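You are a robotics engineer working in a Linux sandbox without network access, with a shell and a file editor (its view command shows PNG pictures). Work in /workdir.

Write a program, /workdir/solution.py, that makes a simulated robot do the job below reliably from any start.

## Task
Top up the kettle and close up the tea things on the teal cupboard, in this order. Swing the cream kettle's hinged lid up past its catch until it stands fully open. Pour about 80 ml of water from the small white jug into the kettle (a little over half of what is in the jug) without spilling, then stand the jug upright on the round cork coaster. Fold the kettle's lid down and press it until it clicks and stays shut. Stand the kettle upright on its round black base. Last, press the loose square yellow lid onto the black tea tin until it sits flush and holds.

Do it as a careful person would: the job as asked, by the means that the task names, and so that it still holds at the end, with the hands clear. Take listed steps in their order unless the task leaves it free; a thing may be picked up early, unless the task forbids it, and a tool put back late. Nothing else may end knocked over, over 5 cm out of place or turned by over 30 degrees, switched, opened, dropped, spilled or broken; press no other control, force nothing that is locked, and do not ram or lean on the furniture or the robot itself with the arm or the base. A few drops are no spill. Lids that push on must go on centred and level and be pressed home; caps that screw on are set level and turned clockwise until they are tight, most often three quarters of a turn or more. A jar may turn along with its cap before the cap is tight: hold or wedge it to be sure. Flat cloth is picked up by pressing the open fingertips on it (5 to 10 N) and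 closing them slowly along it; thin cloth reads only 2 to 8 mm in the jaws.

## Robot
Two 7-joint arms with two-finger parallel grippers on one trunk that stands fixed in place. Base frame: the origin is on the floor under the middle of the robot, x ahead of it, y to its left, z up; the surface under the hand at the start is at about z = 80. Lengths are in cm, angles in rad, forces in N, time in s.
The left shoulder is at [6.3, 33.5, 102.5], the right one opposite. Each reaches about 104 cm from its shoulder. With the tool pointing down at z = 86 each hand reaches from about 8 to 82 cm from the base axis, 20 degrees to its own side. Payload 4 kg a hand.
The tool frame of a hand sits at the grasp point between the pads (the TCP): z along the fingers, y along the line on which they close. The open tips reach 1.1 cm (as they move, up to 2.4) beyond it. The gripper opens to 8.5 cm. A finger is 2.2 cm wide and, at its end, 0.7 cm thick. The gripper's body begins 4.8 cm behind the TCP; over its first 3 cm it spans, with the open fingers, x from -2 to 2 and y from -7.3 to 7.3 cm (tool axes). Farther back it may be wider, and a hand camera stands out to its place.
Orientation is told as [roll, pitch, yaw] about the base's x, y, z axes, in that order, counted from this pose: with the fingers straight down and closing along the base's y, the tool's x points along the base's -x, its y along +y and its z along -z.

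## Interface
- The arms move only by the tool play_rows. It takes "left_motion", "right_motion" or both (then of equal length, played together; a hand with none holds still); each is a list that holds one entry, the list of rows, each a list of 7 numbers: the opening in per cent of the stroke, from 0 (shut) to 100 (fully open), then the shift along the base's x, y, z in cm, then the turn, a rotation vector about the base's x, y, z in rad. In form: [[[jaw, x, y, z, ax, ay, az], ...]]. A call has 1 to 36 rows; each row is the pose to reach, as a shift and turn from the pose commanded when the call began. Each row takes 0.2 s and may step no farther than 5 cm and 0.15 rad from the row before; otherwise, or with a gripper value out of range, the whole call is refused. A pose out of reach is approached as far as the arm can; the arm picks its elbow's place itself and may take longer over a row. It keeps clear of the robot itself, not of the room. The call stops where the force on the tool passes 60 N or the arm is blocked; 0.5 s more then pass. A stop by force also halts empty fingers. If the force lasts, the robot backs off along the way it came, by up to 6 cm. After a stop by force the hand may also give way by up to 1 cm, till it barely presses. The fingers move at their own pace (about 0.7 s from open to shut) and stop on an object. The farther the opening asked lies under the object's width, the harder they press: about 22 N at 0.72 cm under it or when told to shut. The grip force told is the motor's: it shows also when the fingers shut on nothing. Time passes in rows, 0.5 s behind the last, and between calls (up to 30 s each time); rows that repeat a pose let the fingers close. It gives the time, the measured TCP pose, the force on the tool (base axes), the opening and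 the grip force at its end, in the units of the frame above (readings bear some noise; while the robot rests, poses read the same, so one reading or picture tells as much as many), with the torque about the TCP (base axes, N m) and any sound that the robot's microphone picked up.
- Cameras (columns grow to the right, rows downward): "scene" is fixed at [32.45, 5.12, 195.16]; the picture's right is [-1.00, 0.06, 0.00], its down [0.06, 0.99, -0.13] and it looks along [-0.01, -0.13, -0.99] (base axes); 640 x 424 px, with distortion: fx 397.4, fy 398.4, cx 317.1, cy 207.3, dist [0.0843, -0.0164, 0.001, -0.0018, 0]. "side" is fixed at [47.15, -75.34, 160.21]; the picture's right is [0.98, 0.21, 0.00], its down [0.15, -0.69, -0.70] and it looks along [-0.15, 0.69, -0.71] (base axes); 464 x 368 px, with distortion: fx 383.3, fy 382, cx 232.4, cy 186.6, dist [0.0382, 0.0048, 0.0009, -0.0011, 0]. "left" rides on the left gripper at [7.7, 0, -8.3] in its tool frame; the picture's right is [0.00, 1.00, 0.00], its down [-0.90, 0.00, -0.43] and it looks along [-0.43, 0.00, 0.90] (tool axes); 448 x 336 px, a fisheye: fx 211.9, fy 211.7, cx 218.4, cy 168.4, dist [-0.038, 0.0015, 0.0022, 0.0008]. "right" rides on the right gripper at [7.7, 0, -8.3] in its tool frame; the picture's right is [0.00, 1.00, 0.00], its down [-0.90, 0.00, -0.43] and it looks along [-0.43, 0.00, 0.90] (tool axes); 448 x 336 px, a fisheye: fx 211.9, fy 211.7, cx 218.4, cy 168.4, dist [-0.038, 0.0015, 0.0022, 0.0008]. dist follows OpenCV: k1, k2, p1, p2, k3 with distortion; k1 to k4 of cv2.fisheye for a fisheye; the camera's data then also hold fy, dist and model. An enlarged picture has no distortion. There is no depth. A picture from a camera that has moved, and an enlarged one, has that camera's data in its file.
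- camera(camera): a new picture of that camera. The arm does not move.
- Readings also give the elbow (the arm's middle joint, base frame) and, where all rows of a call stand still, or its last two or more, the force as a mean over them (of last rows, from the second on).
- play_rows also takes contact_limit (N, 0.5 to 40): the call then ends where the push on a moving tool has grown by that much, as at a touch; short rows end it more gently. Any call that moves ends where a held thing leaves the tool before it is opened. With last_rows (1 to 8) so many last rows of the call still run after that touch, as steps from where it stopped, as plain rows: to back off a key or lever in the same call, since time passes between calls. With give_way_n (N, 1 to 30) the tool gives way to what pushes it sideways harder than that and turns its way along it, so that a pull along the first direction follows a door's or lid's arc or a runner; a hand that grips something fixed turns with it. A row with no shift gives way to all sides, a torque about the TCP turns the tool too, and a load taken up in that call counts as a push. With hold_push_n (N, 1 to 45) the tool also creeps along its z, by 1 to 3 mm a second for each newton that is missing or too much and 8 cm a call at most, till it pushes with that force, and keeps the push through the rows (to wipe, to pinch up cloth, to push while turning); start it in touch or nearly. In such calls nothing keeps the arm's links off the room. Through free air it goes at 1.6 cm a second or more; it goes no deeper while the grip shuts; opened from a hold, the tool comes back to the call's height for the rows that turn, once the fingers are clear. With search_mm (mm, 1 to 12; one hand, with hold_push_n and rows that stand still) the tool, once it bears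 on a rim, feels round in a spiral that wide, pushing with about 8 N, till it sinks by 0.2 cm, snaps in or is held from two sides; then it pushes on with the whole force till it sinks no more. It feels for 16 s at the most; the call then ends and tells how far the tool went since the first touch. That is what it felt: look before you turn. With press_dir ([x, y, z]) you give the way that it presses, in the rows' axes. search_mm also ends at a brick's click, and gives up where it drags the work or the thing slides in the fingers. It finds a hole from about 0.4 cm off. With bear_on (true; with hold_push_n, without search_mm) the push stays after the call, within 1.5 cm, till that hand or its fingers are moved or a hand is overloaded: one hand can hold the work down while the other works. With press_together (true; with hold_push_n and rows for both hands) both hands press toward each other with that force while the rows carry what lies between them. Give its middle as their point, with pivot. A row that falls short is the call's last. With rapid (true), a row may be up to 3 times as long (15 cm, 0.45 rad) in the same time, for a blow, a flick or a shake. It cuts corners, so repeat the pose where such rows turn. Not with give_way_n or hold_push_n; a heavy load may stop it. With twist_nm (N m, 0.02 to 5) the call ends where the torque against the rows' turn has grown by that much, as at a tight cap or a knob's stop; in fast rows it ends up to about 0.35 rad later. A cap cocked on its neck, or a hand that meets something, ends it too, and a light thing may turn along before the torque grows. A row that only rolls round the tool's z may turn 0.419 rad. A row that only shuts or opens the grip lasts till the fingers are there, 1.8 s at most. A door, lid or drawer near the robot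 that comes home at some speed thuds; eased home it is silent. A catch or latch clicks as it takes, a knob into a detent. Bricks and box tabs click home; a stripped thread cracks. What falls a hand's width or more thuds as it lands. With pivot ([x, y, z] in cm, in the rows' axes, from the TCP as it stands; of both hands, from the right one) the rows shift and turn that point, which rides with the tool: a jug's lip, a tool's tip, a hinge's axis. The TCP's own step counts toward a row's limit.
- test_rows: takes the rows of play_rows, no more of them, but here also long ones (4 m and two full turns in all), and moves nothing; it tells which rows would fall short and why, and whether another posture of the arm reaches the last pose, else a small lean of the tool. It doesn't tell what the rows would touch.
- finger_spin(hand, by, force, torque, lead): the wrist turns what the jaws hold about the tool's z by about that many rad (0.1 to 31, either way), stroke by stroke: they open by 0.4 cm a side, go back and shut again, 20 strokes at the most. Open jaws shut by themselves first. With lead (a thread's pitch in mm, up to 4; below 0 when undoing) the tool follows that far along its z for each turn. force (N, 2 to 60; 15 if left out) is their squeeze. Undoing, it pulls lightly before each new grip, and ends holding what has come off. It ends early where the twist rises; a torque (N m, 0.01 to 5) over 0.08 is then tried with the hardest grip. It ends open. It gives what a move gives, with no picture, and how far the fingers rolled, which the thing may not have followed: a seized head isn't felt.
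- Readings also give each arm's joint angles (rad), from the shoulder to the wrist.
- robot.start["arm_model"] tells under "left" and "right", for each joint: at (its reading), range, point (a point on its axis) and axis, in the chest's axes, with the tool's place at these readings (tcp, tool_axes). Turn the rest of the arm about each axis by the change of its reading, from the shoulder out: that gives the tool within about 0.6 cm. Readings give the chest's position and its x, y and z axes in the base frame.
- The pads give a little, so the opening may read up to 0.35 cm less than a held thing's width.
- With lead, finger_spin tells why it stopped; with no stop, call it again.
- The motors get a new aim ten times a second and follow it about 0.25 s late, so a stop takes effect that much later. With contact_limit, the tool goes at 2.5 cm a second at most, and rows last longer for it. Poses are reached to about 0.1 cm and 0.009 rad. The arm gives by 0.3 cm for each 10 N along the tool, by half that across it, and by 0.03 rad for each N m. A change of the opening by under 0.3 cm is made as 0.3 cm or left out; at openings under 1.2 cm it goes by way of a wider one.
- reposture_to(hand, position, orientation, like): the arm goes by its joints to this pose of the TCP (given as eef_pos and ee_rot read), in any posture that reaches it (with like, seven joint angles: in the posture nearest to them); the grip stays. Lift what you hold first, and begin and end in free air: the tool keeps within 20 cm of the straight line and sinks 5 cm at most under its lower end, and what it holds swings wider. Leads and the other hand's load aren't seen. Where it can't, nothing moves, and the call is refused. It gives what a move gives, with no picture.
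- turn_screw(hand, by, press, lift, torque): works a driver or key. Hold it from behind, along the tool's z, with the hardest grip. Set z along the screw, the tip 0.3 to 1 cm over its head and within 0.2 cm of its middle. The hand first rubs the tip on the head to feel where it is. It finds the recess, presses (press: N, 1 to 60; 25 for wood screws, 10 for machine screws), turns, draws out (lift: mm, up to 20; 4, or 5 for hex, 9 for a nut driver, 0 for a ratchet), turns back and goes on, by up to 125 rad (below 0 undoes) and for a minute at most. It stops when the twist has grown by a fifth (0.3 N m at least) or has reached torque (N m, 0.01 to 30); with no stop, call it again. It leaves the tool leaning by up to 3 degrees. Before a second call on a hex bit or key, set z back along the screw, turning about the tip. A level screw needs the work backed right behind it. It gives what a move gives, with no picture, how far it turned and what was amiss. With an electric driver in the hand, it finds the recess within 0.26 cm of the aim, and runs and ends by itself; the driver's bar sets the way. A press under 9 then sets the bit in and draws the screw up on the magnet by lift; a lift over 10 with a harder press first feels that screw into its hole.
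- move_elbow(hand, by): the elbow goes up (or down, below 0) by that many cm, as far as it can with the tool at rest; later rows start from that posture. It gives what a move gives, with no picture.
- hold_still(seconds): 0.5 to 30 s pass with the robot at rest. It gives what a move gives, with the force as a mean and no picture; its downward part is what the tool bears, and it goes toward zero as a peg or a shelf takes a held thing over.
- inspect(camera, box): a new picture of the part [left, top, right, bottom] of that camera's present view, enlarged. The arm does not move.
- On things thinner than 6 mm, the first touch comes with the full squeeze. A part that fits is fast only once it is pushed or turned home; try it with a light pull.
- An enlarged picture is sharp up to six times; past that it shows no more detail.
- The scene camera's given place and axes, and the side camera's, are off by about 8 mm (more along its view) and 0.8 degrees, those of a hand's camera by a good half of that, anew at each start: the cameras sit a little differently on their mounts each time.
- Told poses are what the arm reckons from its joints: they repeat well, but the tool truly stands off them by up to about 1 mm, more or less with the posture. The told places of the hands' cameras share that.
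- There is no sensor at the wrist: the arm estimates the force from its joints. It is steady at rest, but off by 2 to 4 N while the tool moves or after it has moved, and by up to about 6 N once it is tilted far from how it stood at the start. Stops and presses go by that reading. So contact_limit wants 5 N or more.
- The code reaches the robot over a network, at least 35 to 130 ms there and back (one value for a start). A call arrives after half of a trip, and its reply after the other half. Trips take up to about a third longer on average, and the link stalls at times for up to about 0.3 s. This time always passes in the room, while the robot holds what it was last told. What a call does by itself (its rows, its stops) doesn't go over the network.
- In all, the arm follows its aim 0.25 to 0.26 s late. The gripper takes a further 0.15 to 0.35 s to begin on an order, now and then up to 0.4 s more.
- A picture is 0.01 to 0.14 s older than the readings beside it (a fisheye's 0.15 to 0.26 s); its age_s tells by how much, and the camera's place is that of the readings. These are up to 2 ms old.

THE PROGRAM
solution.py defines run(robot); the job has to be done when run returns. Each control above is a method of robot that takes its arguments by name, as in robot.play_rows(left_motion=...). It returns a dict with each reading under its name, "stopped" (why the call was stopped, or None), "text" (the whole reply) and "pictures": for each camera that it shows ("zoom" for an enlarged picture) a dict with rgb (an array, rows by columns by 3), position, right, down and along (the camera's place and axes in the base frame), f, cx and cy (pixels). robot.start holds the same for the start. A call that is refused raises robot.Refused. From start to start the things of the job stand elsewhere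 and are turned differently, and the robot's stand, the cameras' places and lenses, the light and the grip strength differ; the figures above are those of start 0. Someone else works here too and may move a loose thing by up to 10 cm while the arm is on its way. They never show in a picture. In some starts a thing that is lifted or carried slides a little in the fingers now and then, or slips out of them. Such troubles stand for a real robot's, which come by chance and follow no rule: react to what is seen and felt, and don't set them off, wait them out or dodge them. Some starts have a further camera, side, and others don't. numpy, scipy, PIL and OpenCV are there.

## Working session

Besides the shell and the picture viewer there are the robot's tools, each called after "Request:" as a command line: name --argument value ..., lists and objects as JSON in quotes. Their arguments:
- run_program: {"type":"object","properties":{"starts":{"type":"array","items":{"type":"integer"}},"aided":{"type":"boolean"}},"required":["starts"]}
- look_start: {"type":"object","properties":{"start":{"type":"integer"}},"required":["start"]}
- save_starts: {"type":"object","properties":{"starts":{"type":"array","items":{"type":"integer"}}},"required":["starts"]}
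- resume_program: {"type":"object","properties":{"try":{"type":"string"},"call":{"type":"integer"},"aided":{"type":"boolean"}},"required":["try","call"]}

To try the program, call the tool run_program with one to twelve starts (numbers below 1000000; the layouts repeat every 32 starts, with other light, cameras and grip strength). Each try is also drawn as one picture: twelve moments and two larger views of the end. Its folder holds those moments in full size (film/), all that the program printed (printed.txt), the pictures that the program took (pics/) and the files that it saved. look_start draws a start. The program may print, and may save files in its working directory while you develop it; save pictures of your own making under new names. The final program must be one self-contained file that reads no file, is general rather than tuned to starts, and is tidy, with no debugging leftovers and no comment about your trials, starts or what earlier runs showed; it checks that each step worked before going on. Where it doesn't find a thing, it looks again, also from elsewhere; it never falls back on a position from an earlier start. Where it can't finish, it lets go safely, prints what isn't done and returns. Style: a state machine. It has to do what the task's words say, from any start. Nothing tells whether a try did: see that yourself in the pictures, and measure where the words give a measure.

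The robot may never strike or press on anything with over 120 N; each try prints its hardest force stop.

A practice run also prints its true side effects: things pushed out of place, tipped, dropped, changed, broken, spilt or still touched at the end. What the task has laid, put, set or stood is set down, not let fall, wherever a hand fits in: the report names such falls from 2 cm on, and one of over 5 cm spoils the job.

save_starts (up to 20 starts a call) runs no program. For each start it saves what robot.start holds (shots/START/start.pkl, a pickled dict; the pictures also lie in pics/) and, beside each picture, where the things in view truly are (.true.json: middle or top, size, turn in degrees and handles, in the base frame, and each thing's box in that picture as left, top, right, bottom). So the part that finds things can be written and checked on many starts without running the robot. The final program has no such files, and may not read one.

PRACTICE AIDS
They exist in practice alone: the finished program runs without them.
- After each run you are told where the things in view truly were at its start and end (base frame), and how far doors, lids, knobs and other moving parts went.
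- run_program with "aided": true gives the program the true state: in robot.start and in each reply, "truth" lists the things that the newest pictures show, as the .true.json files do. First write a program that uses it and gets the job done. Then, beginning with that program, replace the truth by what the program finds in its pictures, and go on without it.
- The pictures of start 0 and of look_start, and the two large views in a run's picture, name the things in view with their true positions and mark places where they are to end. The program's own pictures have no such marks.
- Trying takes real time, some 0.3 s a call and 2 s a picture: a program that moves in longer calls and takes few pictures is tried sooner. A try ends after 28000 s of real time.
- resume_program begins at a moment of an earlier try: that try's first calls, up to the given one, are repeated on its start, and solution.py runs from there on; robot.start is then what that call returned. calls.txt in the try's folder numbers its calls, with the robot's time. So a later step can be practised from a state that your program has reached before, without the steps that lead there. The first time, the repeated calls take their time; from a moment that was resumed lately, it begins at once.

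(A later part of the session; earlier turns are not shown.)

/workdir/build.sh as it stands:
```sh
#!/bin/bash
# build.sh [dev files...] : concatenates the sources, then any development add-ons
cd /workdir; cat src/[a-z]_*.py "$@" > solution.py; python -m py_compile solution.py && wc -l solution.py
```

```bash
cd /workdir; cut -c1-190 runs/040_start134/log.txt | sed -n 1,75p
```

```text
survey call 0 t0
arrange call 21 t36
   008 l study_jug (30.6 6.8 80.0 y-3 t0) s0.95/91 err [ 0.   -0.02  0.  ] y-0 true tilt 0
  SHOVE ('after', 'arrange', 'jug') 2.8 (33.3 7.6 80.0 y-19 t0)
   water None
   009 l study_jug (30.6 6.8 80.0 y-3 t0) s0.97/86 err [ 0.02 -0.04  0.  ] y-0 true tilt 0
   water 140
   010 l study_kettle (41.7 -9.5 80.0 y172 t0) s0.87/84 err [-0.06 -0.    0.  ] y-0 true tilt 0
   011 l correction_kettle (41.7 -9.5 80.0 y172 t0) s0.81/118 err [-0.04  0.06  0.  ] y-0 true tilt 0
arrange call 38 t118
   012 l study_jug (30.5 6.8 80.0 y-3 t0) s0.94/77 err [-0.08 -0.03  0.  ] y-0 true tilt 0
   013 l study_kettle (34.4 -12.0 80.0 y-135 t0) s0.87/83 err [-0.07 -0.07  0.  ] y-0 true tilt 0
   014 r correction_jug (30.5 6.8 80.0 y-3 t0) s1.00/76 err [-0.08  0.01  0.  ] y-0 true tilt 0
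   015 r held_jug (30.5 6.8 81.8 y-3 t0) moved 0.2/0 gap 6.17 s0.93/72 err [-0.09  0.04 -0.12] y-0 true tilt 0
  TROUBLE found no way to set the jug down
recover call 53 t168
survey call 59 t185
arrange call 72 t203
   020 l study_jug (30.6 6.7 80.0 y-3 t0) s0.93/80 err [-0.07 -0.07  0.  ] y-0 true tilt 0
   021 l study_kettle (34.5 -12.0 80.0 y-135 t0) s0.84/83 err [-0.02 -0.04  0.  ] y-0 true tilt 0
   022 r correction_jug (30.5 6.8 80.0 y-3 t0) s0.99/73 err [-0.18  0.    0.  ] y-0 true tilt 0
   023 r held_jug (30.5 6.8 81.9 y-3 t0) moved 0.1/0 gap 6.17 s0.95/74 err [-0.1  -0.03 -0.13] y-0 true tilt 0
   024 r held_jug (58.5 -16.0 81.9 y-150 t1) moved 0.0/0 gap 6.17 s0.99/70 err [ 0.07  0.07 -0.19] y0 true tilt 0
arrange call 92 t277
   025 r study_jug (58.4 -15.9 80.0 y-151 t0) s0.92/85 err [0.02 0.1  0.  ] y0 true tilt 0
   026 r study_kettle (34.5 -11.8 80.0 y-135 t0) s0.89/83 err [-0.02  0.09  0.  ] y-0 true tilt 0
open_lid call 98 t288
   027 r correction_kettle (34.6 -11.9 80.0 y-135 t0) s0.74/94 err [ 0.06 -0.    0.  ] y-0 true tilt 0
   028 r study_kettle (34.5 -12.0 80.0 y-136 t0) s0.87/125 err [0.03 0.05 0.  ] y-1 true tilt 0
   029 r study_coaster (32.0 20.0 80.0 y-17 t0) s1.00/48 err [-0.07  0.09  0.  ] y0 true tilt 0
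  SHOVE ('after', 'open_lid', 'coaster') 9.0 (33.6 11.2 80.0 y-15 t0)
take_jug call 113 t322
   030 l correction_jug (58.4 -16.1 80.0 y-151 t0) s0.92/113 err [-0.02 -0.06  0.  ] y0 true tilt 0
   031 l held_jug (58.3 -16.2 82.0 y-152 t1) moved 0.1/1 gap 7.12 s0.83/58 err [-0.03 -0.07  0.11] y0 true tilt 1
pour call 120 t339
   032 l correction_kettle (34.5 -12.0 80.0 y-136 t0) s0.82/34 err [-0.05  0.06  0.  ] y-1 true tilt 0
   033 l held_jug (28.3 -6.0 102.3 y149 t0) moved 0.0/0 gap 7.12 s0.96/57 err [-0.08 -0.04  0.06] y-1 true tilt 0
   034 l held_jug (28.4 -5.5 101.8 y149 t3) moved 0.6/3 gap 6.96 s0.97/54 err [-0.05  0.01  0.02] y-1 true tilt 3
set_jug call 128 t368
   035 l held_jug (33.6 11.1 82.6 y165 t0) moved 0.1/0 gap 6.96 s0.99/54 err [ 0.   -0.01  0.01] y0 true tilt 1
check_jug call 135 t383
   036 l study_jug (32.1 12.5 80.6 y147 t0) s0.42/90 err [-0.   -0.28  0.2 ] y4 true tilt 8 !!
   water 46
   037 l confirm_coaster (33.6 11.1 80.0 y-15 t0) s0.00/28 err [ 1.53 -8.85  0.  ] y0 true tilt 0 !!
  TROUBLE the coaster is no longer where it was
recover call 138 t386
survey call 143 t398
check_jug call 155 t415
  SHOVE ('before', 'check_jug', 'jug') 6.4 (33.4 6.6 80.0 y166 t0)
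   042 l study_jug (34.2 5.5 80.0 y158 t0) s0.23/93 err [ 1.97 -7.6  -0.4 ] y15 true tilt 8 !!
  TROUBLE the jug is no longer where it was
recover call 157 t432
survey call 157 t432
check_jug call 171 t454
   047 l study_jug (32.0 12.2 80.0 y147 t0) s0.41/97 err [-0.15 -0.64 -0.4 ] y4 true tilt 8 !!
   water 41
   048 l study_coaster (32.1 19.9 80.0 y-6 t0) s0.95/43 err [-0.04 -0.07  0.  ] y0 true tilt 0
   049 r correction_jug (31.9 12.2 80.0 y142 t0) s0.57/82 err [-0.08 -0.49 -0.4 ] y-1 true tilt 8 !!
   050 r held_jug (32.1 12.1 81.4 y144 t2) moved 0.5/3 gap 6.17 s0.97/79 err [-0.09  0.04 -0.05] y0 true tilt 1
set_jug call 185 t502
   051 r correction_coaster (31.9 20.0 80.0 y-6 t0) s1.00/23 err [-0.07  0.06  0.  ] y0 true tilt 0
   052 r held_jug (32.1 19.8 82.6 y159 t0) moved 0.0/0 gap 6.17 s0.87/79 err [-0.11  0.   -0.12] y0 true tilt 0
check_jug call 191 t512
   053 r study_jug (32.0 19.9 80.6 y159 t0) s0.97/86 err [-0.11  0.02  0.  ] y0 true tilt 0
   water 59
   054 r confirm_coaster (31.9 19.9 80.0 y-6 t0) s1.00/26 err [-0.16  0.01  0.  ] y0 true tilt 0
close_lid call 198 t528
   055 r correction_kettle (34.6 -11.9 80.0 y-136 t0) s0.80/133 err [0.07 0.09 0.  ] y-1 true tilt 0
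     ~ 204 heard: click
   056 r study_kettle (34.6 -11.9 80.0 y-135 t0) s0.91/83 err [0.03 0.07 0.  ] y-0 true tilt 0
move_kettle call 209 t551
   057 r study_base (43.6 -32.4 80.0 y25 t0) s0.92/48 err [0.12 0.07 0.  ] y0 true tilt 0
   058 r correction_kettle (34.6 -11.9 80.0 y-135 t0) s0.83/70 err [0.   0.06 0.  ] y-0 true tilt 0
   060 r held_kettle (32.6 -14.1 87.2 y-136 t31) moved 0.9/2 gap 2.35 s0.82/84+0.79/36 err [ 0.11 -0.01 -0.11] y-1 true tilt 30
   061 l correction_base (43.6 -32.4 80.0 y25 t0) s0.70/27 err [0.12 0.07 0.  ] y0 true tilt 0
```

```bash
cd /workdir; cut -c1-190 runs/040_start132/log.txt | sed -n 66,150p
```

```text
move_kettle call 204 t494
   055 r study_base (53.1 -37.6 80.0 y42 t0) s0.90/48 err [0.15 0.13 0.  ] y0 true tilt 0
   056 r correction_kettle (52.5 -15.1 80.0 y-3 t0) s0.89/62 err [-0.13  0.11  0.  ] y-0 true tilt 0
   058 r held_kettle (55.4 -15.2 87.3 y-3 t30) moved 0.8/2 gap 2.35 s0.59/69+0.79/27 err [-0.08  0.13 -0.05] y-0 true tilt 30
   059 l correction_base (53.1 -37.6 80.0 y42 t0) s0.83/30 err [0.15 0.13 0.  ] y0 true tilt 0
   060 r held_kettle (53.6 -36.4 86.8 y-108 t29) moved 0.6/2 gap 2.35 s0.84/24 err [ 0.12  0.39 -0.33] y-0 true tilt 31
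check_kettle call 225 t548
   061 r study_kettle (53.2 -38.0 81.6 y-109 t0) s0.75/144 err [0.02 0.11 0.  ] y0 true tilt 0
   062 l confirm_base (53.1 -37.6 80.0 y42 t0) s0.00/0 err [0.15 0.13 0.  ] y0 true tilt 0
  TROUBLE the base is no longer where it was
recover call 228 t551
survey call 233 t562
check_kettle call 246 t581
   067 r study_kettle (53.1 -37.9 81.7 y-108 t0) s0.78/158 err [-0.01  0.04  0.07] y1 true tilt 0
   068 r confirm_base (53.1 -37.5 80.0 y42 t0) s0.73/26 err [0.06 0.17 0.  ] y0 true tilt 0
set_lid call 251 t599
  SHOVE ('before', 'set_lid', 'lid') 7.2 (48.4 15.3 80.0 y79 t0)
   069 l study_lid (45.9 18.4 80.0 y82 t0) s0.18/94 err [-0.09 -3.57  0.  ] y-8 true tilt 0 !!
  TROUBLE the lid is no longer where it was
recover call 253 t603
survey call 253 t603
set_lid call 266 t624
   074 l study_lid (46.2 22.0 80.0 y90 t0) s0.78/90 err [ 0.22 -0.04  0.  ] y-0 true tilt 0
  SHOVE ('after', 'set_lid', 'lid') 2.8 (46.3 24.7 80.0 y79 t0)
  SHOVE ('before', 'set_lid', 'tin') 4.7 (55.2 16.2 80.0 y36 t0)
   075 l study_tin (58.0 16.4 80.0 y34 t0) s0.20/64 err [-1.42 -0.51  0.03] y-20 true tilt 0 !!
  TROUBLE the tin is no longer where it was
recover call 272 t648
survey call 276 t656
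set_lid call 289 t675
   080 l study_lid (46.2 21.9 80.0 y-1 t0) s0.76/92 err [ 0.23 -0.06  0.  ] y-1 true tilt 0
   081 l study_tin (59.5 16.8 80.0 y144 t0) s1.00/64 err [ 0.13 -0.11  0.03] y-0 true tilt 0
  SHOVE ('after', 'set_lid', 'tin') 7.4 (56.7 10.0 80.0 y143 t0)
   082 l correction_lid (46.1 22.0 80.0 y-0 t0) s0.94/81 err [ 0.13 -0.04  0.  ] y-0 true tilt 0
   083 l held_lid (46.1 22.0 82.9 y-0 t0) moved 0.0/0 gap 8.16 s0.91/64 err [ 0.05 -0.13 -0.  ] y-0 true tilt 0
   084 r correction_tin (56.7 10.0 80.0 y143 t0) s0.00/0 err [-2.7  -6.93  0.03] y-1 true tilt 0 !!
  TROUBLE the tin is no longer where it was
recover call 307 t723
survey call 314 t743
set_lid call 327 t762
   089 l study_lid (46.3 22.0 80.0 y-1 t0) s0.79/80 err [ 0.18 -0.02  0.  ] y-1 true tilt 0
   090 l study_tin (59.7 16.8 80.0 y144 t0) s1.00/64 err [ 0.29 -0.13  0.03] y-0 true tilt 0
   091 l correction_lid (46.2 22.0 80.0 y-0 t0) s0.96/83 err [ 0.06 -0.02  0.  ] y-0 true tilt 0
   092 l held_lid (46.2 22.0 83.0 y-0 t0) moved 0.1/0 gap 8.16 s0.98/66 err [ 0.09 -0.15  0.03] y-0 true tilt 0
   093 r correction_tin (59.7 16.8 80.0 y144 t0) s0.81/23 err [ 0.29 -0.13  0.03] y-0 true tilt 0
   094 l held_lid (59.6 16.8 93.1 y-36 t1) moved 0.1/0 gap 8.16 s0.98/66 err [-0.   -0.14  0.12] y-0 true tilt 0
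     ~ 348 stopped in row 10 (left hand): the force on the tool changed by as much as was asked; the commanded pose now lies on the row's line, as far along as the tool got
   095 l held_lid (59.8 16.9 91.4 y-36 t2) moved 0.1/2 gap 8.16 s1.00/67 err [ 0.11 -0.03  0.05] y-0 true tilt 0
     ~ 352 stopped in row 9 (left hand): the force on the tool changed by as much as was asked; the commanded pose now lies on the row's line, as far along as the tool got
   096 l held_lid (59.6 16.9 91.4 y-36 t2) moved 0.0/2 gap 8.16 s1.00/69 err [ 0.16 -0.01  0.06] y-0 true tilt 0
     ~ 356 stopped in row 8 (left hand): the force on the tool changed by as much as was asked; the commanded pose now lies on the row's line, as far along as the tool got
   097 l held_lid (59.6 16.6 91.4 y-36 t1) moved 0.0/1 gap 8.16 s1.00/68 err [ 0.12 -0.05  0.09] y-0 true tilt 1
     ~ 360 stopped in row 10 (left hand): the force on the tool changed by as much as was asked; the commanded pose now lies on the row's line, as far along as the tool got
   098 l held_lid (59.8 16.9 91.4 y-36 t2) moved 0.0/2 gap 8.16 s1.00/68 err [0.18 0.02 0.08] y0 true tilt 0
     ~ 364 stopped in row 9 (left hand): the force on the tool changed by as much as was asked; the commanded pose now lies on the row's line, as far along as the tool got
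   099 l held_lid (59.8 16.7 91.4 y-36 t2) moved 0.0/1 gap 8.16 s1.00/67 err [0.19 0.   0.07] y0 true tilt 0
     ~ 368 stopped in row 10 (left hand): the force on the tool changed by as much as was asked; the commanded pose now lies on the row's line, as far along as the tool got
   100 l held_lid (59.5 16.7 91.3 y-36 t1) moved 0.0/1 gap 8.16 s1.00/67 err [0.11 0.01 0.05] y-0 true tilt 3
   101 l held_lid (59.5 16.8 90.7 y-36 t13) moved 0.3/13 gap 8.16 s0.96/70 err [ 0.04 -0.14  0.15] y-0 true tilt 12
     ~ 376 stopped in row 10 (left hand): the force on the tool changed by as much as was asked; the commanded pose now lies on the row's line, as far along as the tool got
   102 l held_lid (59.8 16.6 91.4 y-36 t2) moved 0.1/2 gap 8.16 s0.99/68 err [ 0.1  -0.07  0.09] y-0 true tilt 0
  TROUBLE the lid has slid in the fingers
recover call 377 t860
     ~ 380 stopped in row 11 (left hand): the force on the tool changed by as much as was asked; the commanded pose now lies on the row's line, as far along as the tool got
survey call 385 t882
set_lid call 398 t901
   107 l study_lid (46.3 22.0 80.0 y-1 t0) s0.78/83 err [ 0.2  -0.05  0.  ] y-1 true tilt 0
   108 l study_tin (59.6 16.7 80.0 y144 t0) s1.00/64 err [ 0.17 -0.16  0.03] y0 true tilt 0
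   109 l correction_lid (46.2 22.0 80.0 y-1 t0) s0.99/86 err [ 0.1  -0.01  0.  ] y-1 true tilt 0
   110 l held_lid (46.2 21.9 83.1 y-0 t0) moved 0.1/0 gap 8.16 s1.00/65 err [ 0.06 -0.09  0.07] y-0 true tilt 1
   111 r correction_tin (59.6 16.7 80.0 y144 t0) s0.79/25 err [ 0.17 -0.16  0.03] y0 true tilt 0
   112 l held_lid (59.6 16.7 93.1 y-36 t0) moved 0.1/0 gap 8.16 s0.97/68 err [-0.03 -0.11  0.05] y0 true tilt 1
   113 l held_lid (59.6 16.7 90.4 y-36 t9) moved 0.1/9 gap 8.16 s0.99/68 err [ 0.12 -0.05  0.07] y-0 true tilt 7
   114 l held_lid (59.4 16.8 90.4 y-36 t0) moved 0.0/0 gap 8.16 s0.99/68 err [ 0.15 -0.09  0.05] y-0 true tilt 2
   115 l confirm_lid (59.4 16.7 90.0 y-36 t0) s0.93/84 err [ 0.07 -0.15  0.14] y0 true tilt 0
press_lid call 430 t975
     ~ 433 heard: snap
   116 l study_lid (59.6 16.7 89.8 y-36 t3) s0.88/95 err [ 0.19 -0.13  0.03] y-0 true tilt 0
review call 439 t997
   117 l confirm_jug (32.8 16.0 80.6 y132 t0) s1.00/52 err [ 0.18 -0.01  0.  ] y-1 true tilt 0
   118 r confirm_kettle (53.1 -37.9 81.6 y-108 t0) s0.83/154 err [ 0.03  0.06 -0.02] y1 true tilt 0
```

```bash
cd /workdir; cat src/f_eyes.py
```

```text
# ----------------------------------------------------------------------------- looking

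# For each thing: the point to look at, the radius round it that has to be seen, and from how far.
SIGHTS = {"kettle": ((2.5, 0, 18), 8, 28), "jug": ((1.8, 0, 7), 4.5, 23), "coaster": ((0, 0, 0.6), 4, 25),
          "base": ((0, 0, 2), 6.5, 28), "tin": ((0, 0, 11), 4, 19), "lid": ((0, 0, 1.5), 4, 20)}
# The slants to look from, with their costs.
FROM_ABOVE, ASLANT = ((0, 0), (0.2, 0.6), (0.4, 1.8), (0.6, 4)), ((0.5, 0), (0.42, 0.7), (0.58, 1))
# By about how much each thing may swivel between the pads and rock.
PLAY = {"kettle": (0.22, 0.015), "jug": (0.1, 0.1), "lid": (0.1, 0.015)}
LEAST_SUPPORT, LEAST_POINTS = 0.35, 16


class Eyes:
    """Finds and measures the things with the hands' cameras."""

    def __init__(self, world, planner, controls):
        self.world, self.planner, self.controls = world, planner, controls
        self.mounts = {hand: CAMERA_MOUNT for hand in SIDES}
        self.lenses, self.last_view = {}, None

    def shape(self, name):
        if name == "kettle" and self.world.kettle_open:
            return SHAPES["open kettle"]
        return SHAPES["laden base" if name == "base" and self.world.bears("base") else name]

    def others(self, name=None):
        return [piece for other in SIGHTS if other != name and other in self.world.poses
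                for piece in pieces_of(self.shape(other), self.world.poses[other])]

    def view(self, hand, picture):
        tool = self.controls.pose(hand)
        return View(picture, tool @ self.mounts[hand], robot_pieces(self.planner, hand, tool, self.controls.gap(hand)))

    def picture(self, hand):
        self.lenses[hand] = self.controls.call("camera", camera=hand)["pictures"][hand]
        return self.view(hand, self.lenses[hand])

    def enlarge(self, hand, box):
        return self.controls.call("inspect", camera=hand, box=[int(edge) for edge in box])["pictures"]["zoom"]

    def close_up(self, hand, name, margin):
        """An enlarged picture of what a hand's camera can see of a thing, or None if that is too little."""
        whole, pose = self.view(hand, self.lenses[hand]), self.world.poses[name]
        points = apply(pose, whole.outline(self.shape(name), pose, self.others(name))[0])
        if len(points) < LEAST_POINTS:
            return None
        pixels = whole.project(points)
        margins = margin * whole.focal / np.linalg.norm(points - whole.eye, axis=1, keepdims=True)
        low, high = (pixels - margins).min(axis=0), (pixels + margins).max(axis=0)
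        reach = np.clip((high - low) / 2, 25, 125)
        middle = np.clip((low + high) / 2, reach, whole.size - reach)
        self.last_view = self.view(hand, self.enlarge(hand, np.r_[middle - reach, middle + reach]))
        return self.last_view

    def calibrate(self, hand):
        """Find how the camera sits on its mount from where it sees the pads of the open fingers."""
        tool = self.controls.pose(hand)
        views = [View(self.enlarge(hand, box), tool @ self.mounts[hand]) for box in PAD_BOXES]
        self.mounts[hand] = fit_mount(views, tool, self.mounts[hand])

    def survey(self, outward):
        """Look over the whole top, from the parked hands and from that far to each side, and take stock."""
        for hand in SIDES:
            self.controls.park(hand)
            if hand not in self.lenses:
                self.calibrate(hand)
        views = []
        for hand in SIDES:
            self.controls.travel(hand, overview_options(hand, outward))
            views.append(self.picture(hand))
            self.controls.park(hand)
            views.append(self.picture(hand))
        self.take_stock(views)

    def take_stock(self, views):
        """Find the cupboard's top and what stands on it."""
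        xs, ys = np.arange(10, 100, 0.5), np.arange(-70, 70, 0.5)
        spots = np.stack(np.meshgrid(xs, ys, [TABLE], indexing="ij"), axis=-1)[:, :, 0]
        bare = teal_share(views, spots, []) > 0.1
        across = bare.sum(axis=0) > 30
        if across.sum() < 60:
            raise Unseen("the cupboard cannot be found")
        wall = self.world.wall = 1.7 + np.median([xs[np.flatnonzero(column)[-1]] for column in bare.T[across]])
        first, last = ys[across][[0, -1]]
        places = [standing(x, y) for x in np.arange(wall - CUPBOARD_DEPTH + 4, wall, 9)
                  for y in np.arange(first + 6, last, 9)]
        for name in ("kettle", "base", "lid", "coaster", "tin", "jug"):
            if not self.find(name, views, places):
                raise Unseen(f"the {name} cannot be found")
        sockets = [shift(wall, y, z) @ turn(y=-np.pi / 2) for y in np.arange(first - 9, last + 10, 9) for z in (90, 99)]
        self.world.poses["plug"] = shift(*scan(views, SHAPES["plug"], sockets, 4.8, STILL, self.others())[0][:3, 3])

        self.world.poses.pop("clutter", None)
        inside = np.outer((xs > wall - CUPBOARD_DEPTH + 3) & (xs < wall - 3), (ys > first + 1) & (ys < last - 1))
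        unexplained = inside & (self.world.room(spots + (0, 0, 0.3), 0.0, on_table=True) > 1.5)
        self.world.clutter = cylinders_over(spots, unexplained & (teal_share(views, spots, self.others()) < 0.4))
        if self.world.clutter:
            self.world.poses["clutter"] = standing(0, 0)

    def find(self, name, views, places):
        """Search for a thing on the top and on its seat, and tell whether it was found. A covered seat stays put."""
        poses, shape, others = self.world.poses, self.shape(name), self.others(name)
        if name in ("tin", "base") and self.world.bears(name):
            return True

        def vacant(place):
            return name in ("kettle", "base") or np.linalg.norm((place - poses["kettle"])[:2, 3]) > 9

        under, height = SEATS.get(name, (None, 0))
        fits = search(views, shape, places, others, vacant)
        if under in poses:
            fits += search(views, shape, [standing(*poses[under][:2, 3], 0, TABLE + height)], others, vacant)
        if name in poses and vacant(poses[name]):
            fits.append(locate(views, shape, standing(*poses[name][:2, 3], yaw_of(poses[name])), others))
        found = max(fits, key=merit)
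        found = self.with_lid_checked(name, views, found)
        if found.support > LEAST_SUPPORT:
            poses[name] = self.settled(name, found.pose)
        return found.support > LEAST_SUPPORT

    def with_lid_checked(self, name, views, found):
        """For the kettle, the better fit of the two with its lid open and shut."""
        if name == "kettle":
            guess = found.pose if found.support > LEAST_SUPPORT else self.world.poses.get(name, found.pose)
            other_shape = SHAPES["kettle" if self.world.kettle_open else "open kettle"]
            rival = locate(views, other_shape, guess, self.others(name))
            if rival.support > max(found.support, LEAST_SUPPORT) + 0.1:
                self.world.kettle_open, found = not self.world.kettle_open, rival
        return found

    def settled(self, name, pose):
        """The jug's pose at the height of what it stands on."""
        if name != "jug":
            return pose
        on_coaster = np.linalg.norm((pose - self.world.poses["coaster"])[:2, 3]) < 5
        return standing(*pose[:2, 3], yaw_of(pose), TABLE + on_coaster * SEATS["jug"][1])

    def study(self, name, hand=None, slants=FROM_ABOVE):
        """Go where a thing is seen well and measure it. Gives the hand that looked."""
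        point, radius, distance = SIGHTS[name]
        point = apply(self.world.poses[name], point)
        outline = point + radius * np.c_[np.cos(circle(6)), np.sin(circle(6)), np.zeros(6)]
        options = [Option(poses, cost + 12 * self.world.hidden(apply(poses[0], CAMERA_MOUNT[:3, 3]), outline, [name]))
                   for poses, cost, _ in look_options(point, distance, slants)]
        route = self.planner.insist(lambda: cheapest_first(
            route for hand in ([hand] if hand else SIDES)
            for route in self.planner.routes(hand, options, 8.5, tight=1.5, keep=40, tries=5)), f"look at the {name}")
        self.controls.openings[route.hand] = 8.5
        self.controls.move(route.hand, route.way, BRISK, rest=2)
        view = self.close_up(route.hand, name, 1.5)
        if not view:
            raise Unseen(f"the {name} is hidden")
        found = locate([view], self.shape(name), self.world.poses[name], self.others(name))
        self.accept(name, self.with_lid_checked(name, [view], found))
        return route.hand

    def accept(self, name, found):
        if found.support < LEAST_SUPPORT:
            raise Unseen(f"the {name} is no longer where it was")
        self.world.poses[name] = self.settled(name, found.pose)

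    def confirm(self, name, hand):
        """Measure a thing from where a hand is, and tell whether it could. If not, the other hand checks on it."""
        shape, guess, others = self.shape(name), self.world.poses[name], self.others(name)
        view = self.close_up(hand, name, 1.5)
        if view:
            self.accept(name, relocate([view], shape, guess, others))
            return True
        view = self.close_up(OTHER[hand], name, 1.5)
        if view:
            self.accept(name, locate([view], shape, guess, others)._replace(pose=guess))
        return False

    def hold_on(self, name, hand):
        """The tool's pose in the frame of the thing that it holds. The other hand sees best how the kettle hangs."""
        poses, tool, (swivel, rock) = self.world.poses, self.controls.pose(hand), PLAY[name]
        far = name == "kettle" and self.close_up(OTHER[hand], name, 3.0)
        if far:
            found = locate_held([far], self.shape(name), poses[name], tool, swivel, rock)
            if found.support > LEAST_SUPPORT:
                poses[name] = turn(*rotation_between(poses[name], found.pose), about=tool[:3, 3]) @ poses[name]
                swivel = 0.02
        view = self.close_up(hand, name, 0.3)
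        if view:
            found = locate_held([view], self.shape(name), poses[name], tool, swivel, rock)
            if found.support < LEAST_SUPPORT:
                raise Unseen(f"the {name} does not lie in the fingers as it should")
            poses[name] = found.pose
        return inverse(poses[name]) @ tool
```

```bash
cd /workdir; ./build.sh; grep -nE "open\(|pickle|truth|spy|SHOVE|log\(" solution.py | head; sed -n 1,40p solution.py
```

```text
1773 solution.py
738:        self.logs = cv2.GaussianBlur(np.log(picture["rgb"] + np.float32(12)), (0, 0), 0.8)
"""Top up the kettle and close up the tea things.

Lengths are in cm and angles in rad. A pose is a 4 x 4 matrix in the robot's base frame. A thing's own
frame stands in the middle of its foot, with z up and x toward its handle.
"""
import re
from collections import Counter, namedtuple
from contextlib import contextmanager, suppress
from itertools import dropwhile, islice, product

import cv2
import numpy as np
from scipy.interpolate import CubicSpline
from scipy.ndimage import gaussian_filter1d
from scipy.signal import find_peaks
from scipy.spatial.transform import Rotation

TABLE, CUPBOARD_DEPTH = 80.0, 43.8
SIDES = {"left": 1, "right": -1}
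OTHER = {"left": "right", "right": "left"}
FINGERS_DOWN = np.diag([-1.0, 1.0, -1.0])


class Trouble(Exception):
    """A step did not work out."""


class NoWay(Trouble):
    """The arms cannot do a step as things stand."""


class Unseen(Trouble):
    """A thing is not seen where it should be."""


# ----------------------------------------------------------------------------- geometry

def rigid(rotation, position):
    pose = np.eye(4)
    pose[:3, :3], pose[:3, 3] = rotation, position
```

Request:
run_program --starts '[160,161,162,164,165,166,167,169]'

```text
start 160: the program ran to its end; ended at 498 s after 205 calls; force stops 0; side effects: none; picture: runs/041_start160/film.png
truly, at the start (base frame, cm): kettle lid middle [37.8, -13.0, 99.9], turned to -0.0 degrees (shut 0.0, open 82.0); milk jug middle [55.1, 3.4, 85.0], turned -177.0 degrees; kettle middle [35.0, -12.8, 89.8], turned 177.0 degrees; coaster middle [36.9, 12.5, 80.3], turned 20.0 degrees; electric kettle base top [56.1, -36.7, 81.7], turned -62.0 degrees; tea tin middle [62.0, 19.3, 85.6], turned 75.0 degrees; kettle switch middle [33.1, -3.0, 82.2], turned to -0.0 degrees (shut 0.0, open 14.0); lid middle [46.0, 27.0, 80.9], turned 0.0 degrees
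truly, at the end (base frame, cm): kettle lid middle [56.2, -37.5, 101.5], turned to -0.0 degrees (shut 0.0, open 82.0); milk jug middle [35.5, 13.4, 85.6], turned 141.0 degrees; kettle middle [55.3, -40.1, 91.4], turned -108.0 degrees; coaster middle [36.9, 12.5, 80.3], turned 19.0 degrees; electric kettle base top [56.1, -36.7, 81.7], turned -62.0 degrees; tea tin middle [62.1, 19.2, 85.6], turned 75.0 degrees; kettle switch middle [45.3, -39.4, 83.8], turned to 0.0 degrees (shut 0.0, open 14.0); kettle plug middle [66.8, -46.0, 98.0], turned -90.0 degrees; teaspoon middle [35.0, 37.0, 80.7], turned 10.0 degrees; dial middle [57.0, 38.0, 84.8], turned to 0.0 degrees (shut 0.0, open 355.0); kitchen timer middle [57.0, 38.0, 81.7], turned -90.0 degrees; kettle cord middle [62.3, -50.2, 86.3]; kettle base middle [56.1, -36.7, 81.1], turned -152.0 degrees; teapot middle [39.6, 75.0, 91.9], turned 0.0 degrees; lid middle [62.1, 19.2, 90.7], turned -105.0 degrees
truly, parts that move: kettle lid turns from 0 (shut) to 82 (open) degrees: -0 at the start, -0 to 82 on the way, -0 at the end; kettle switch turns from 0 (shut) to 14 (open) degrees: -0 at the start, -0 to -0 on the way, 0 at the end; dial turns from 0 (shut) to 355 (open) degrees: 0 at the start, 0 to 0 on the way, 0 at the end; left tea cupboard door turns from 0 (shut) to 108 (open) degrees: 0 at the start, 0 to 0 on the way, 0 at the end

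start 161: the program ran to its end; ended at 469 s after 208 calls; force stops 0; side effects: none; picture: runs/041_start161/film.png
truly, at the start (base frame, cm): kettle lid middle [45.4, -16.8, 99.9], turned to -0.0 degrees (shut 0.0, open 82.0); milk jug middle [40.7, 4.1, 85.0], turned 12.0 degrees; kettle middle [45.5, -14.0, 89.8], turned 90.0 degrees; coaster middle [32.2, 20.0, 80.3], turned 61.0 degrees; electric kettle base top [40.8, -38.5, 81.7], turned -67.0 degrees; tea tin middle [60.9, 14.4, 85.6], turned -126.0 degrees; lid middle [46.0, 27.0, 80.9], turned 0.0 degrees; kettle switch middle [55.2, -11.6, 82.2], turned to -0.0 degrees (shut 0.0, open 14.0)
truly, at the end (base frame, cm): kettle lid middle [40.9, -38.7, 101.5], turned to -0.0 degrees (shut 0.0, open 82.0); milk jug middle [30.7, 21.1, 85.6], turned 147.0 degrees; kettle middle [40.9, -41.5, 91.4], turned -90.0 degrees; coaster middle [32.2, 20.0, 80.3], turned 61.0 degrees; electric kettle base top [40.8, -38.5, 81.7], turned -67.0 degrees; tea tin middle [61.0, 14.3, 85.6], turned -125.0 degrees; kettle switch middle [31.2, -43.9, 83.8], turned to 0.0 degrees (shut 0.0, open 14.0); kettle plug middle [66.8, -46.0, 98.0], turned -90.0 degrees; kettle cord middle [55.7, -48.2, 86.3]; kettle base middle [40.8, -38.5, 81.1], turned -157.0 degrees; teaspoon middle [35.0, 37.0, 80.7], turned 10.0 degrees; dial middle [57.0, 38.0, 84.8], turned to 0.0 degrees (shut 0.0, open 355.0); kitchen timer middle [57.0, 38.0, 81.7], turned -90.0 degrees; teapot middle [39.6, 75.0, 91.9], turned 0.0 degrees; lid middle [61.0, 14.3, 90.7], turned -36.0 degrees
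truly, parts that move: kettle lid turns from 0 (shut) to 82 (open) degrees: -0 at the start, -0 to 82 on the way, -0 at the end; kettle switch turns from 0 (shut) to 14 (open) degrees: -0 at the start, -0 to -0 on the way, 0 at the end; dial turns from 0 (shut) to 355 (open) degrees: 0 at the start, 0 to 0 on the way, 0 at the end; right tea cupboard door turns from 0 (shut) to 108 (open) degrees: 0 at the start, 0 to 0 on the way, 0 at the end; left tea cupboard door turns from 0 (shut) to 108 (open) degrees: 0 at the start, 0 to 0 on the way, 0 at the end
check_kettle: the base is no longer where it was

start 162: the program ran to its end; ended at 425 s after 191 calls; force stops 0; side effects: none; picture: runs/041_start162/film.png
truly, at the start (base frame, cm): kettle lid middle [56.5, -12.5, 99.9], turned to -0.0 degrees (shut 0.0, open 82.0); milk jug middle [32.0, 1.9, 85.0], turned -91.0 degrees; kettle middle [53.7, -12.4, 89.8], turned 178.0 degrees; coaster middle [33.2, 25.4, 80.3], turned -39.0 degrees; electric kettle base top [57.4, -42.9, 81.7], turned -2.0 degrees; tea tin middle [52.8, 5.6, 85.6], turned -106.0 degrees; kettle switch middle [51.5, -2.7, 82.2], turned to -0.0 degrees (shut 0.0, open 14.0); lid middle [46.0, 27.0, 80.9], turned 0.0 degrees
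truly, at the end (base frame, cm): kettle lid middle [57.6, -43.1, 101.5], turned to -0.0 degrees (shut 0.0, open 82.0); milk jug middle [31.7, 27.0, 85.6], turned 128.0 degrees; kettle middle [56.6, -45.7, 91.4], turned -111.0 degrees; coaster middle [33.2, 25.4, 80.3], turned -39.0 degrees; electric kettle base top [57.4, -42.9, 81.7], turned -2.0 degrees; tea tin middle [52.8, 5.5, 85.6], turned -105.0 degrees; kettle switch middle [46.7, -44.5, 83.8], turned to 0.0 degrees (shut 0.0, open 14.0); kettle plug middle [66.8, -46.0, 98.0], turned -90.0 degrees; teaspoon middle [35.0, 37.0, 80.7], turned 10.0 degrees; dial middle [57.0, 38.0, 84.8], turned to 0.0 degrees (shut 0.0, open 355.0); kitchen timer middle [57.0, 38.0, 81.7], turned -90.0 degrees; kettle base middle [57.4, -42.9, 81.1], turned -92.0 degrees; teapot middle [39.6, 75.0, 91.9], turned 0.0 degrees; kettle cord middle [66.9, -48.5, 84.5]
truly, parts that move: kettle lid turns from 0 (shut) to 82 (open) degrees: -0 at the start, -0 to 82 on the way, -0 at the end; kettle switch turns from 0 (shut) to 14 (open) degrees: -0 at the start, -0 to -0 on the way, 0 at the end; dial turns from 0 (shut) to 355 (open) degrees: 0 at the start, 0 to 0 on the way, 0 at the end; left tea cupboard door turns from 0 (shut) to 108 (open) degrees: 0 at the start, 0 to 0 on the way, 0 at the end

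start 164: the program ran to its end; ended at 413 s after 183 calls; force stops 0; side effects: none; picture: runs/041_start164/film.png
truly, at the start (base frame, cm): kettle lid middle [52.8, -15.2, 99.9], turned to -0.0 degrees (shut 0.0, open 82.0); milk jug middle [32.6, 1.5, 85.0], turned 3.0 degrees; kettle middle [55.6, -15.3, 89.8], turned -2.0 degrees; coaster middle [32.2, 15.9, 80.3], turned -90.0 degrees; electric kettle base top [53.0, -37.7, 81.7], turned -100.0 degrees; tea tin middle [59.4, 16.9, 85.6], turned 144.0 degrees; lid middle [46.0, 22.0, 80.9], turned 0.0 degrees; teaspoon middle [35.0, 32.0, 80.7], turned 10.0 degrees
truly, at the end (base frame, cm): kettle lid middle [53.1, -38.2, 101.5], turned to -0.0 degrees (shut 0.0, open 82.0); milk jug middle [30.8, 17.1, 85.6], turned 141.0 degrees; kettle middle [52.6, -40.9, 91.4], turned -100.0 degrees; coaster middle [32.2, 15.9, 80.3], turned -90.0 degrees; electric kettle base top [53.0, -37.7, 81.7], turned -100.0 degrees; tea tin middle [59.5, 16.8, 85.6], turned 144.0 degrees; kettle switch middle [42.6, -41.6, 83.8], turned to 0.0 degrees (shut 0.0, open 14.0); kettle plug middle [66.8, -51.0, 98.0], turned -90.0 degrees; teaspoon middle [35.0, 32.0, 80.7], turned 10.0 degrees; teapot middle [39.6, 70.0, 91.9], turned 0.0 degrees; dial middle [57.0, 33.0, 84.8], turned to 0.0 degrees (shut 0.0, open 355.0); kettle cord middle [58.8, -51.5, 85.1]; kettle base middle [53.0, -37.7, 81.1], turned 170.0 degrees; kitchen timer middle [57.0, 33.0, 81.7], turned -90.0 degrees; lid middle [59.5, 16.8, 90.7], turned -36.0 degrees
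truly, parts that move: kettle lid turns from 0 (shut) to 82 (open) degrees: -0 at the start, -0 to 82 on the way, -0 at the end; dial turns from 0 (shut) to 355 (open) degrees: 0 at the start, 0 to 0 on the way, 0 at the end; kettle switch turns from 0 (shut) to 14 (open) degrees: -0 at the start, -0 to -0 on the way, 0 at the end; left tea cupboard door turns from 0 (shut) to 108 (open) degrees: 0 at the start, 0 to 0 on the way, 0 at the end

start 165: the program ran to its end; ended at 672 s after 337 calls; force stops 0; side effects: none; picture: runs/041_start165/film.png
truly, at the start (base frame, cm): kettle lid middle [53.4, -9.7, 99.9], turned to -0.0 degrees (shut 0.0, open 82.0); milk jug middle [29.9, 2.3, 85.0], turned -100.0 degrees; kettle middle [50.6, -9.6, 89.8], turned 180.0 degrees; coaster middle [33.2, 24.5, 80.3], turned 106.0 degrees; electric kettle base top [35.8, -39.0, 81.7], turned 22.0 degrees; tea tin middle [61.3, 9.1, 85.6], turned -19.0 degrees; kettle switch middle [48.2, 0.1, 82.2], turned to -0.0 degrees (shut 0.0, open 14.0); lid middle [46.0, 27.0, 80.9], turned 0.0 degrees; kettle base middle [35.8, -39.0, 81.1], turned -68.0 degrees
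truly, at the end (base frame, cm): kettle lid middle [36.1, -39.2, 101.5], turned to -0.0 degrees (shut 0.0, open 82.0); milk jug middle [34.9, 24.0, 85.6], turned -17.0 degrees; kettle middle [35.3, -41.9, 91.4], turned -105.0 degrees; coaster middle [33.2, 24.5, 80.3], turned 106.0 degrees; electric kettle base top [35.8, -39.0, 81.7], turned 22.0 degrees; tea tin middle [61.3, 9.1, 85.6], turned -19.0 degrees; kettle plug middle [66.8, -46.0, 98.0], turned -90.0 degrees; kettle cord middle [55.6, -40.6, 86.7]; kettle switch middle [25.3, -41.7, 83.8], turned to 0.0 degrees (shut 0.0, open 14.0); kettle base middle [35.8, -39.0, 81.1], turned -68.0 degrees; teaspoon middle [35.0, 37.0, 80.7], turned 10.0 degrees; dial middle [57.0, 38.0, 84.8], turned to 0.0 degrees (shut 0.0, open 355.0); kitchen timer middle [57.0, 38.0, 81.7], turned -90.0 degrees; teapot middle [39.6, 75.0, 91.9], turned 0.0 degrees
truly, parts that move: kettle lid turns from 0 (shut) to 82 (open) degrees: -0 at the start, -0 to 82 on the way, -0 at the end; kettle switch turns from 0 (shut) to 14 (open) degrees: -0 at the start, -0 to -0 on the way, 0 at the end; dial turns from 0 (shut) to 355 (open) degrees: 0 at the start, 0 to 0 on the way, 0 at the end; left tea cupboard door turns from 0 (shut) to 108 (open) degrees: 0 at the start, 0 to 0 on the way, 0 at the end
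set_lid: the yellow lid does not go down over the tin

start 166: the program ran to its end; ended at 461 s after 195 calls; force stops 0; side effects: none; picture: runs/041_start166/film.png
truly, at the start (base frame, cm): kettle lid middle [41.5, -9.5, 99.9], turned to -0.0 degrees (shut 0.0, open 82.0); milk jug middle [32.4, 6.7, 85.0], turned -3.0 degrees; kettle middle [38.7, -9.1, 89.8], turned 172.0 degrees; coaster middle [32.1, 19.9, 80.3], turned 39.0 degrees; electric kettle base top [43.5, -32.5, 81.7], turned -4.0 degrees; tea tin middle [48.8, 14.3, 85.6], turned 16.0 degrees; kettle switch middle [37.7, 0.8, 82.2], turned to -0.0 degrees (shut 0.0, open 14.0); lid middle [46.0, 27.0, 80.9], turned 0.0 degrees; teaspoon middle [35.0, 37.0, 80.7], turned 10.0 degrees; kettle base middle [43.5, -32.5, 81.1], turned -94.0 degrees
truly, at the end (base frame, cm): kettle lid middle [43.5, -33.0, 101.5], turned to -0.0 degrees (shut 0.0, open 82.0); milk jug middle [30.9, 21.2, 85.6], turned 133.0 degrees; kettle middle [42.3, -35.5, 91.4], turned -115.0 degrees; coaster middle [32.1, 19.9, 80.3], turned 39.0 degrees; electric kettle base top [43.5, -32.5, 81.7], turned -4.0 degrees; tea tin middle [48.9, 14.3, 85.6], turned 16.0 degrees; kettle plug middle [66.8, -46.0, 98.0], turned -90.0 degrees; kettle switch middle [32.5, -33.6, 83.8], turned to 0.0 degrees (shut 0.0, open 14.0); teaspoon middle [35.0, 37.0, 80.7], turned 10.0 degrees; dial middle [57.0, 38.0, 84.8], turned to 0.0 degrees (shut 0.0, open 355.0); kettle base middle [43.5, -32.5, 81.1], turned -94.0 degrees; lid middle [48.9, 14.3, 90.7], turned 15.0 degrees; kettle cord middle [60.6, -41.4, 84.5]; kitchen timer middle [57.0, 38.0, 81.7], turned -90.0 degrees; teapot middle [39.6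, 75.0, 91.9], turned 0.0 degrees
truly, parts that move: kettle lid turns from 0 (shut) to 82 (open) degrees: -0 at the start, -0 to 82 on the way, -0 at the end; kettle switch turns from 0 (shut) to 14 (open) degrees: -0 at the start, -0 to -0 on the way, 0 at the end; dial turns from 0 (shut) to 355 (open) degrees: 0 at the start, 0 to 0 on the way, 0 at the end; left tea cupboard door turns from 0 (shut) to 108 (open) degrees: 0 at the start, 0 to 0 on the way, 0 at the end

start 167: the program ran to its end; ended at 434 s after 194 calls; force stops 0; side effects: none; picture: runs/041_start167/film.png
truly, at the start (base frame, cm): kettle lid middle [58.6, -4.5, 99.9], turned to -0.0 degrees (shut 0.0, open 82.0); milk jug middle [36.6, 5.8, 85.0], turned 0.0 degrees; kettle middle [61.1, -3.3, 89.8], turned 27.0 degrees; coaster middle [38.1, 18.2, 80.3], turned -100.0 degrees; electric kettle base top [58.0, -37.9, 81.7], turned -105.0 degrees; tea tin middle [66.8, 16.7, 85.6], turned -47.0 degrees; lid middle [51.0, 22.0, 80.9], turned 0.0 degrees; teaspoon middle [40.0, 32.0, 80.7], turned 10.0 degrees
truly, at the end (base frame, cm): kettle lid middle [57.8, -38.2, 101.5], turned to -0.0 degrees (shut 0.0, open 82.0); milk jug middle [36.3, 18.2, 85.6], turned 180.0 degrees; kettle middle [58.9, -35.7, 91.4], turned 69.0 degrees; coaster middle [38.1, 18.2, 80.3], turned -100.0 degrees; electric kettle base top [58.0, -38.1, 81.7], turned -106.0 degrees; tea tin middle [66.8, 16.7, 85.6], turned -47.0 degrees; teaspoon middle [40.0, 32.0, 80.7], turned 10.0 degrees; teapot middle [44.6, 70.0, 91.9], turned 0.0 degrees; kettle plug middle [71.8, -51.0, 98.0], turned -90.0 degrees; dial middle [62.0, 33.0, 84.8], turned to 0.0 degrees (shut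 0.0, open 355.0); kettle base middle [58.0, -38.1, 81.1], turned 164.0 degrees; kettle cord middle [63.0, -51.4, 85.3]; kitchen timer middle [62.0, 33.0, 81.7], turned -90.0 degrees; kettle switch middle [68.8, -36.9, 83.8], turned to 0.0 degrees (shut 0.0, open 14.0)
truly, parts that move: kettle lid turns from 0 (shut) to 82 (open) degrees: -0 at the start, -0 to 81.8 on the way, -0 at the end; dial turns from 0 (shut) to 355 (open) degrees: 0 at the start, 0 to 0 on the way, 0 at the end; kettle switch turns from 0 (shut) to 14 (open) degrees: -0 at the start, -0 to -0 on the way, 0 at the end; left tea cupboard door turns from 0 (shut) to 108 (open) degrees: 0 at the start, 0 to 0 on the way, 0 at the end

start 169: the program ran to its end; ended at 653 s after 311 calls; force stops 0; side effects: none; picture: runs/041_start169/film.png
truly, at the start (base frame, cm): kettle lid middle [64.3, -14.9, 99.9], turned to -0.0 degrees (shut 0.0, open 82.0); milk jug middle [41.4, 4.5, 85.0], turned 107.0 degrees; kettle middle [61.8, -16.1, 89.8], turned -154.0 degrees; coaster middle [36.9, 20.9, 80.3], turned -166.0 degrees; electric kettle base top [62.1, -46.7, 81.7], turned -33.0 degrees; tea tin middle [62.5, 1.8, 85.6], turned -19.0 degrees; lid middle [51.0, 22.0, 80.9], turned 0.0 degrees
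truly, at the end (base frame, cm): kettle lid middle [62.3, -47.2, 101.5], turned to -0.0 degrees (shut 0.0, open 82.0); milk jug middle [38.4, 20.5, 85.6], turned -13.0 degrees; kettle middle [61.8, -49.9, 91.4], turned -99.0 degrees; coaster middle [36.9, 20.9, 80.3], turned -166.0 degrees; electric kettle base top [62.1, -46.7, 81.7], turned -33.0 degrees; tea tin middle [62.5, 1.9, 85.6], turned -20.0 degrees; kettle switch middle [51.9, -50.8, 83.8], turned to 0.0 degrees (shut 0.0, open 14.0); teaspoon middle [40.0, 32.0, 80.7], turned 10.0 degrees; teapot middle [44.6, 70.0, 91.9], turned 0.0 degrees; kettle plug middle [71.8, -51.0, 98.0], turned -90.0 degrees; dial middle [62.0, 33.0, 84.8], turned to 0.0 degrees (shut 0.0, open 355.0); kitchen timer middle [62.0, 33.0, 81.7], turned -90.0 degrees; kettle base middle [62.1, -46.7, 81.1], turned -123.0 degrees
truly, parts that move: kettle lid turns from 0 (shut) to 82 (open) degrees: -0 at the start, -0 to 82 on the way, -0 at the end; dial turns from 0 (shut) to 355 (open) degrees: 0 at the start, 0 to 0 on the way, 0 at the end; kettle switch turns from 0 (shut) to 14 (open) degrees: -0 at the start, -0 to -0 on the way, 0 at the end; left tea cupboard door turns from 0 (shut) to 108 (open) degrees: 0 at the start, 0 to 0 on the way, 0 at the end
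set_lid: the yellow lid does not go down over the tin
```

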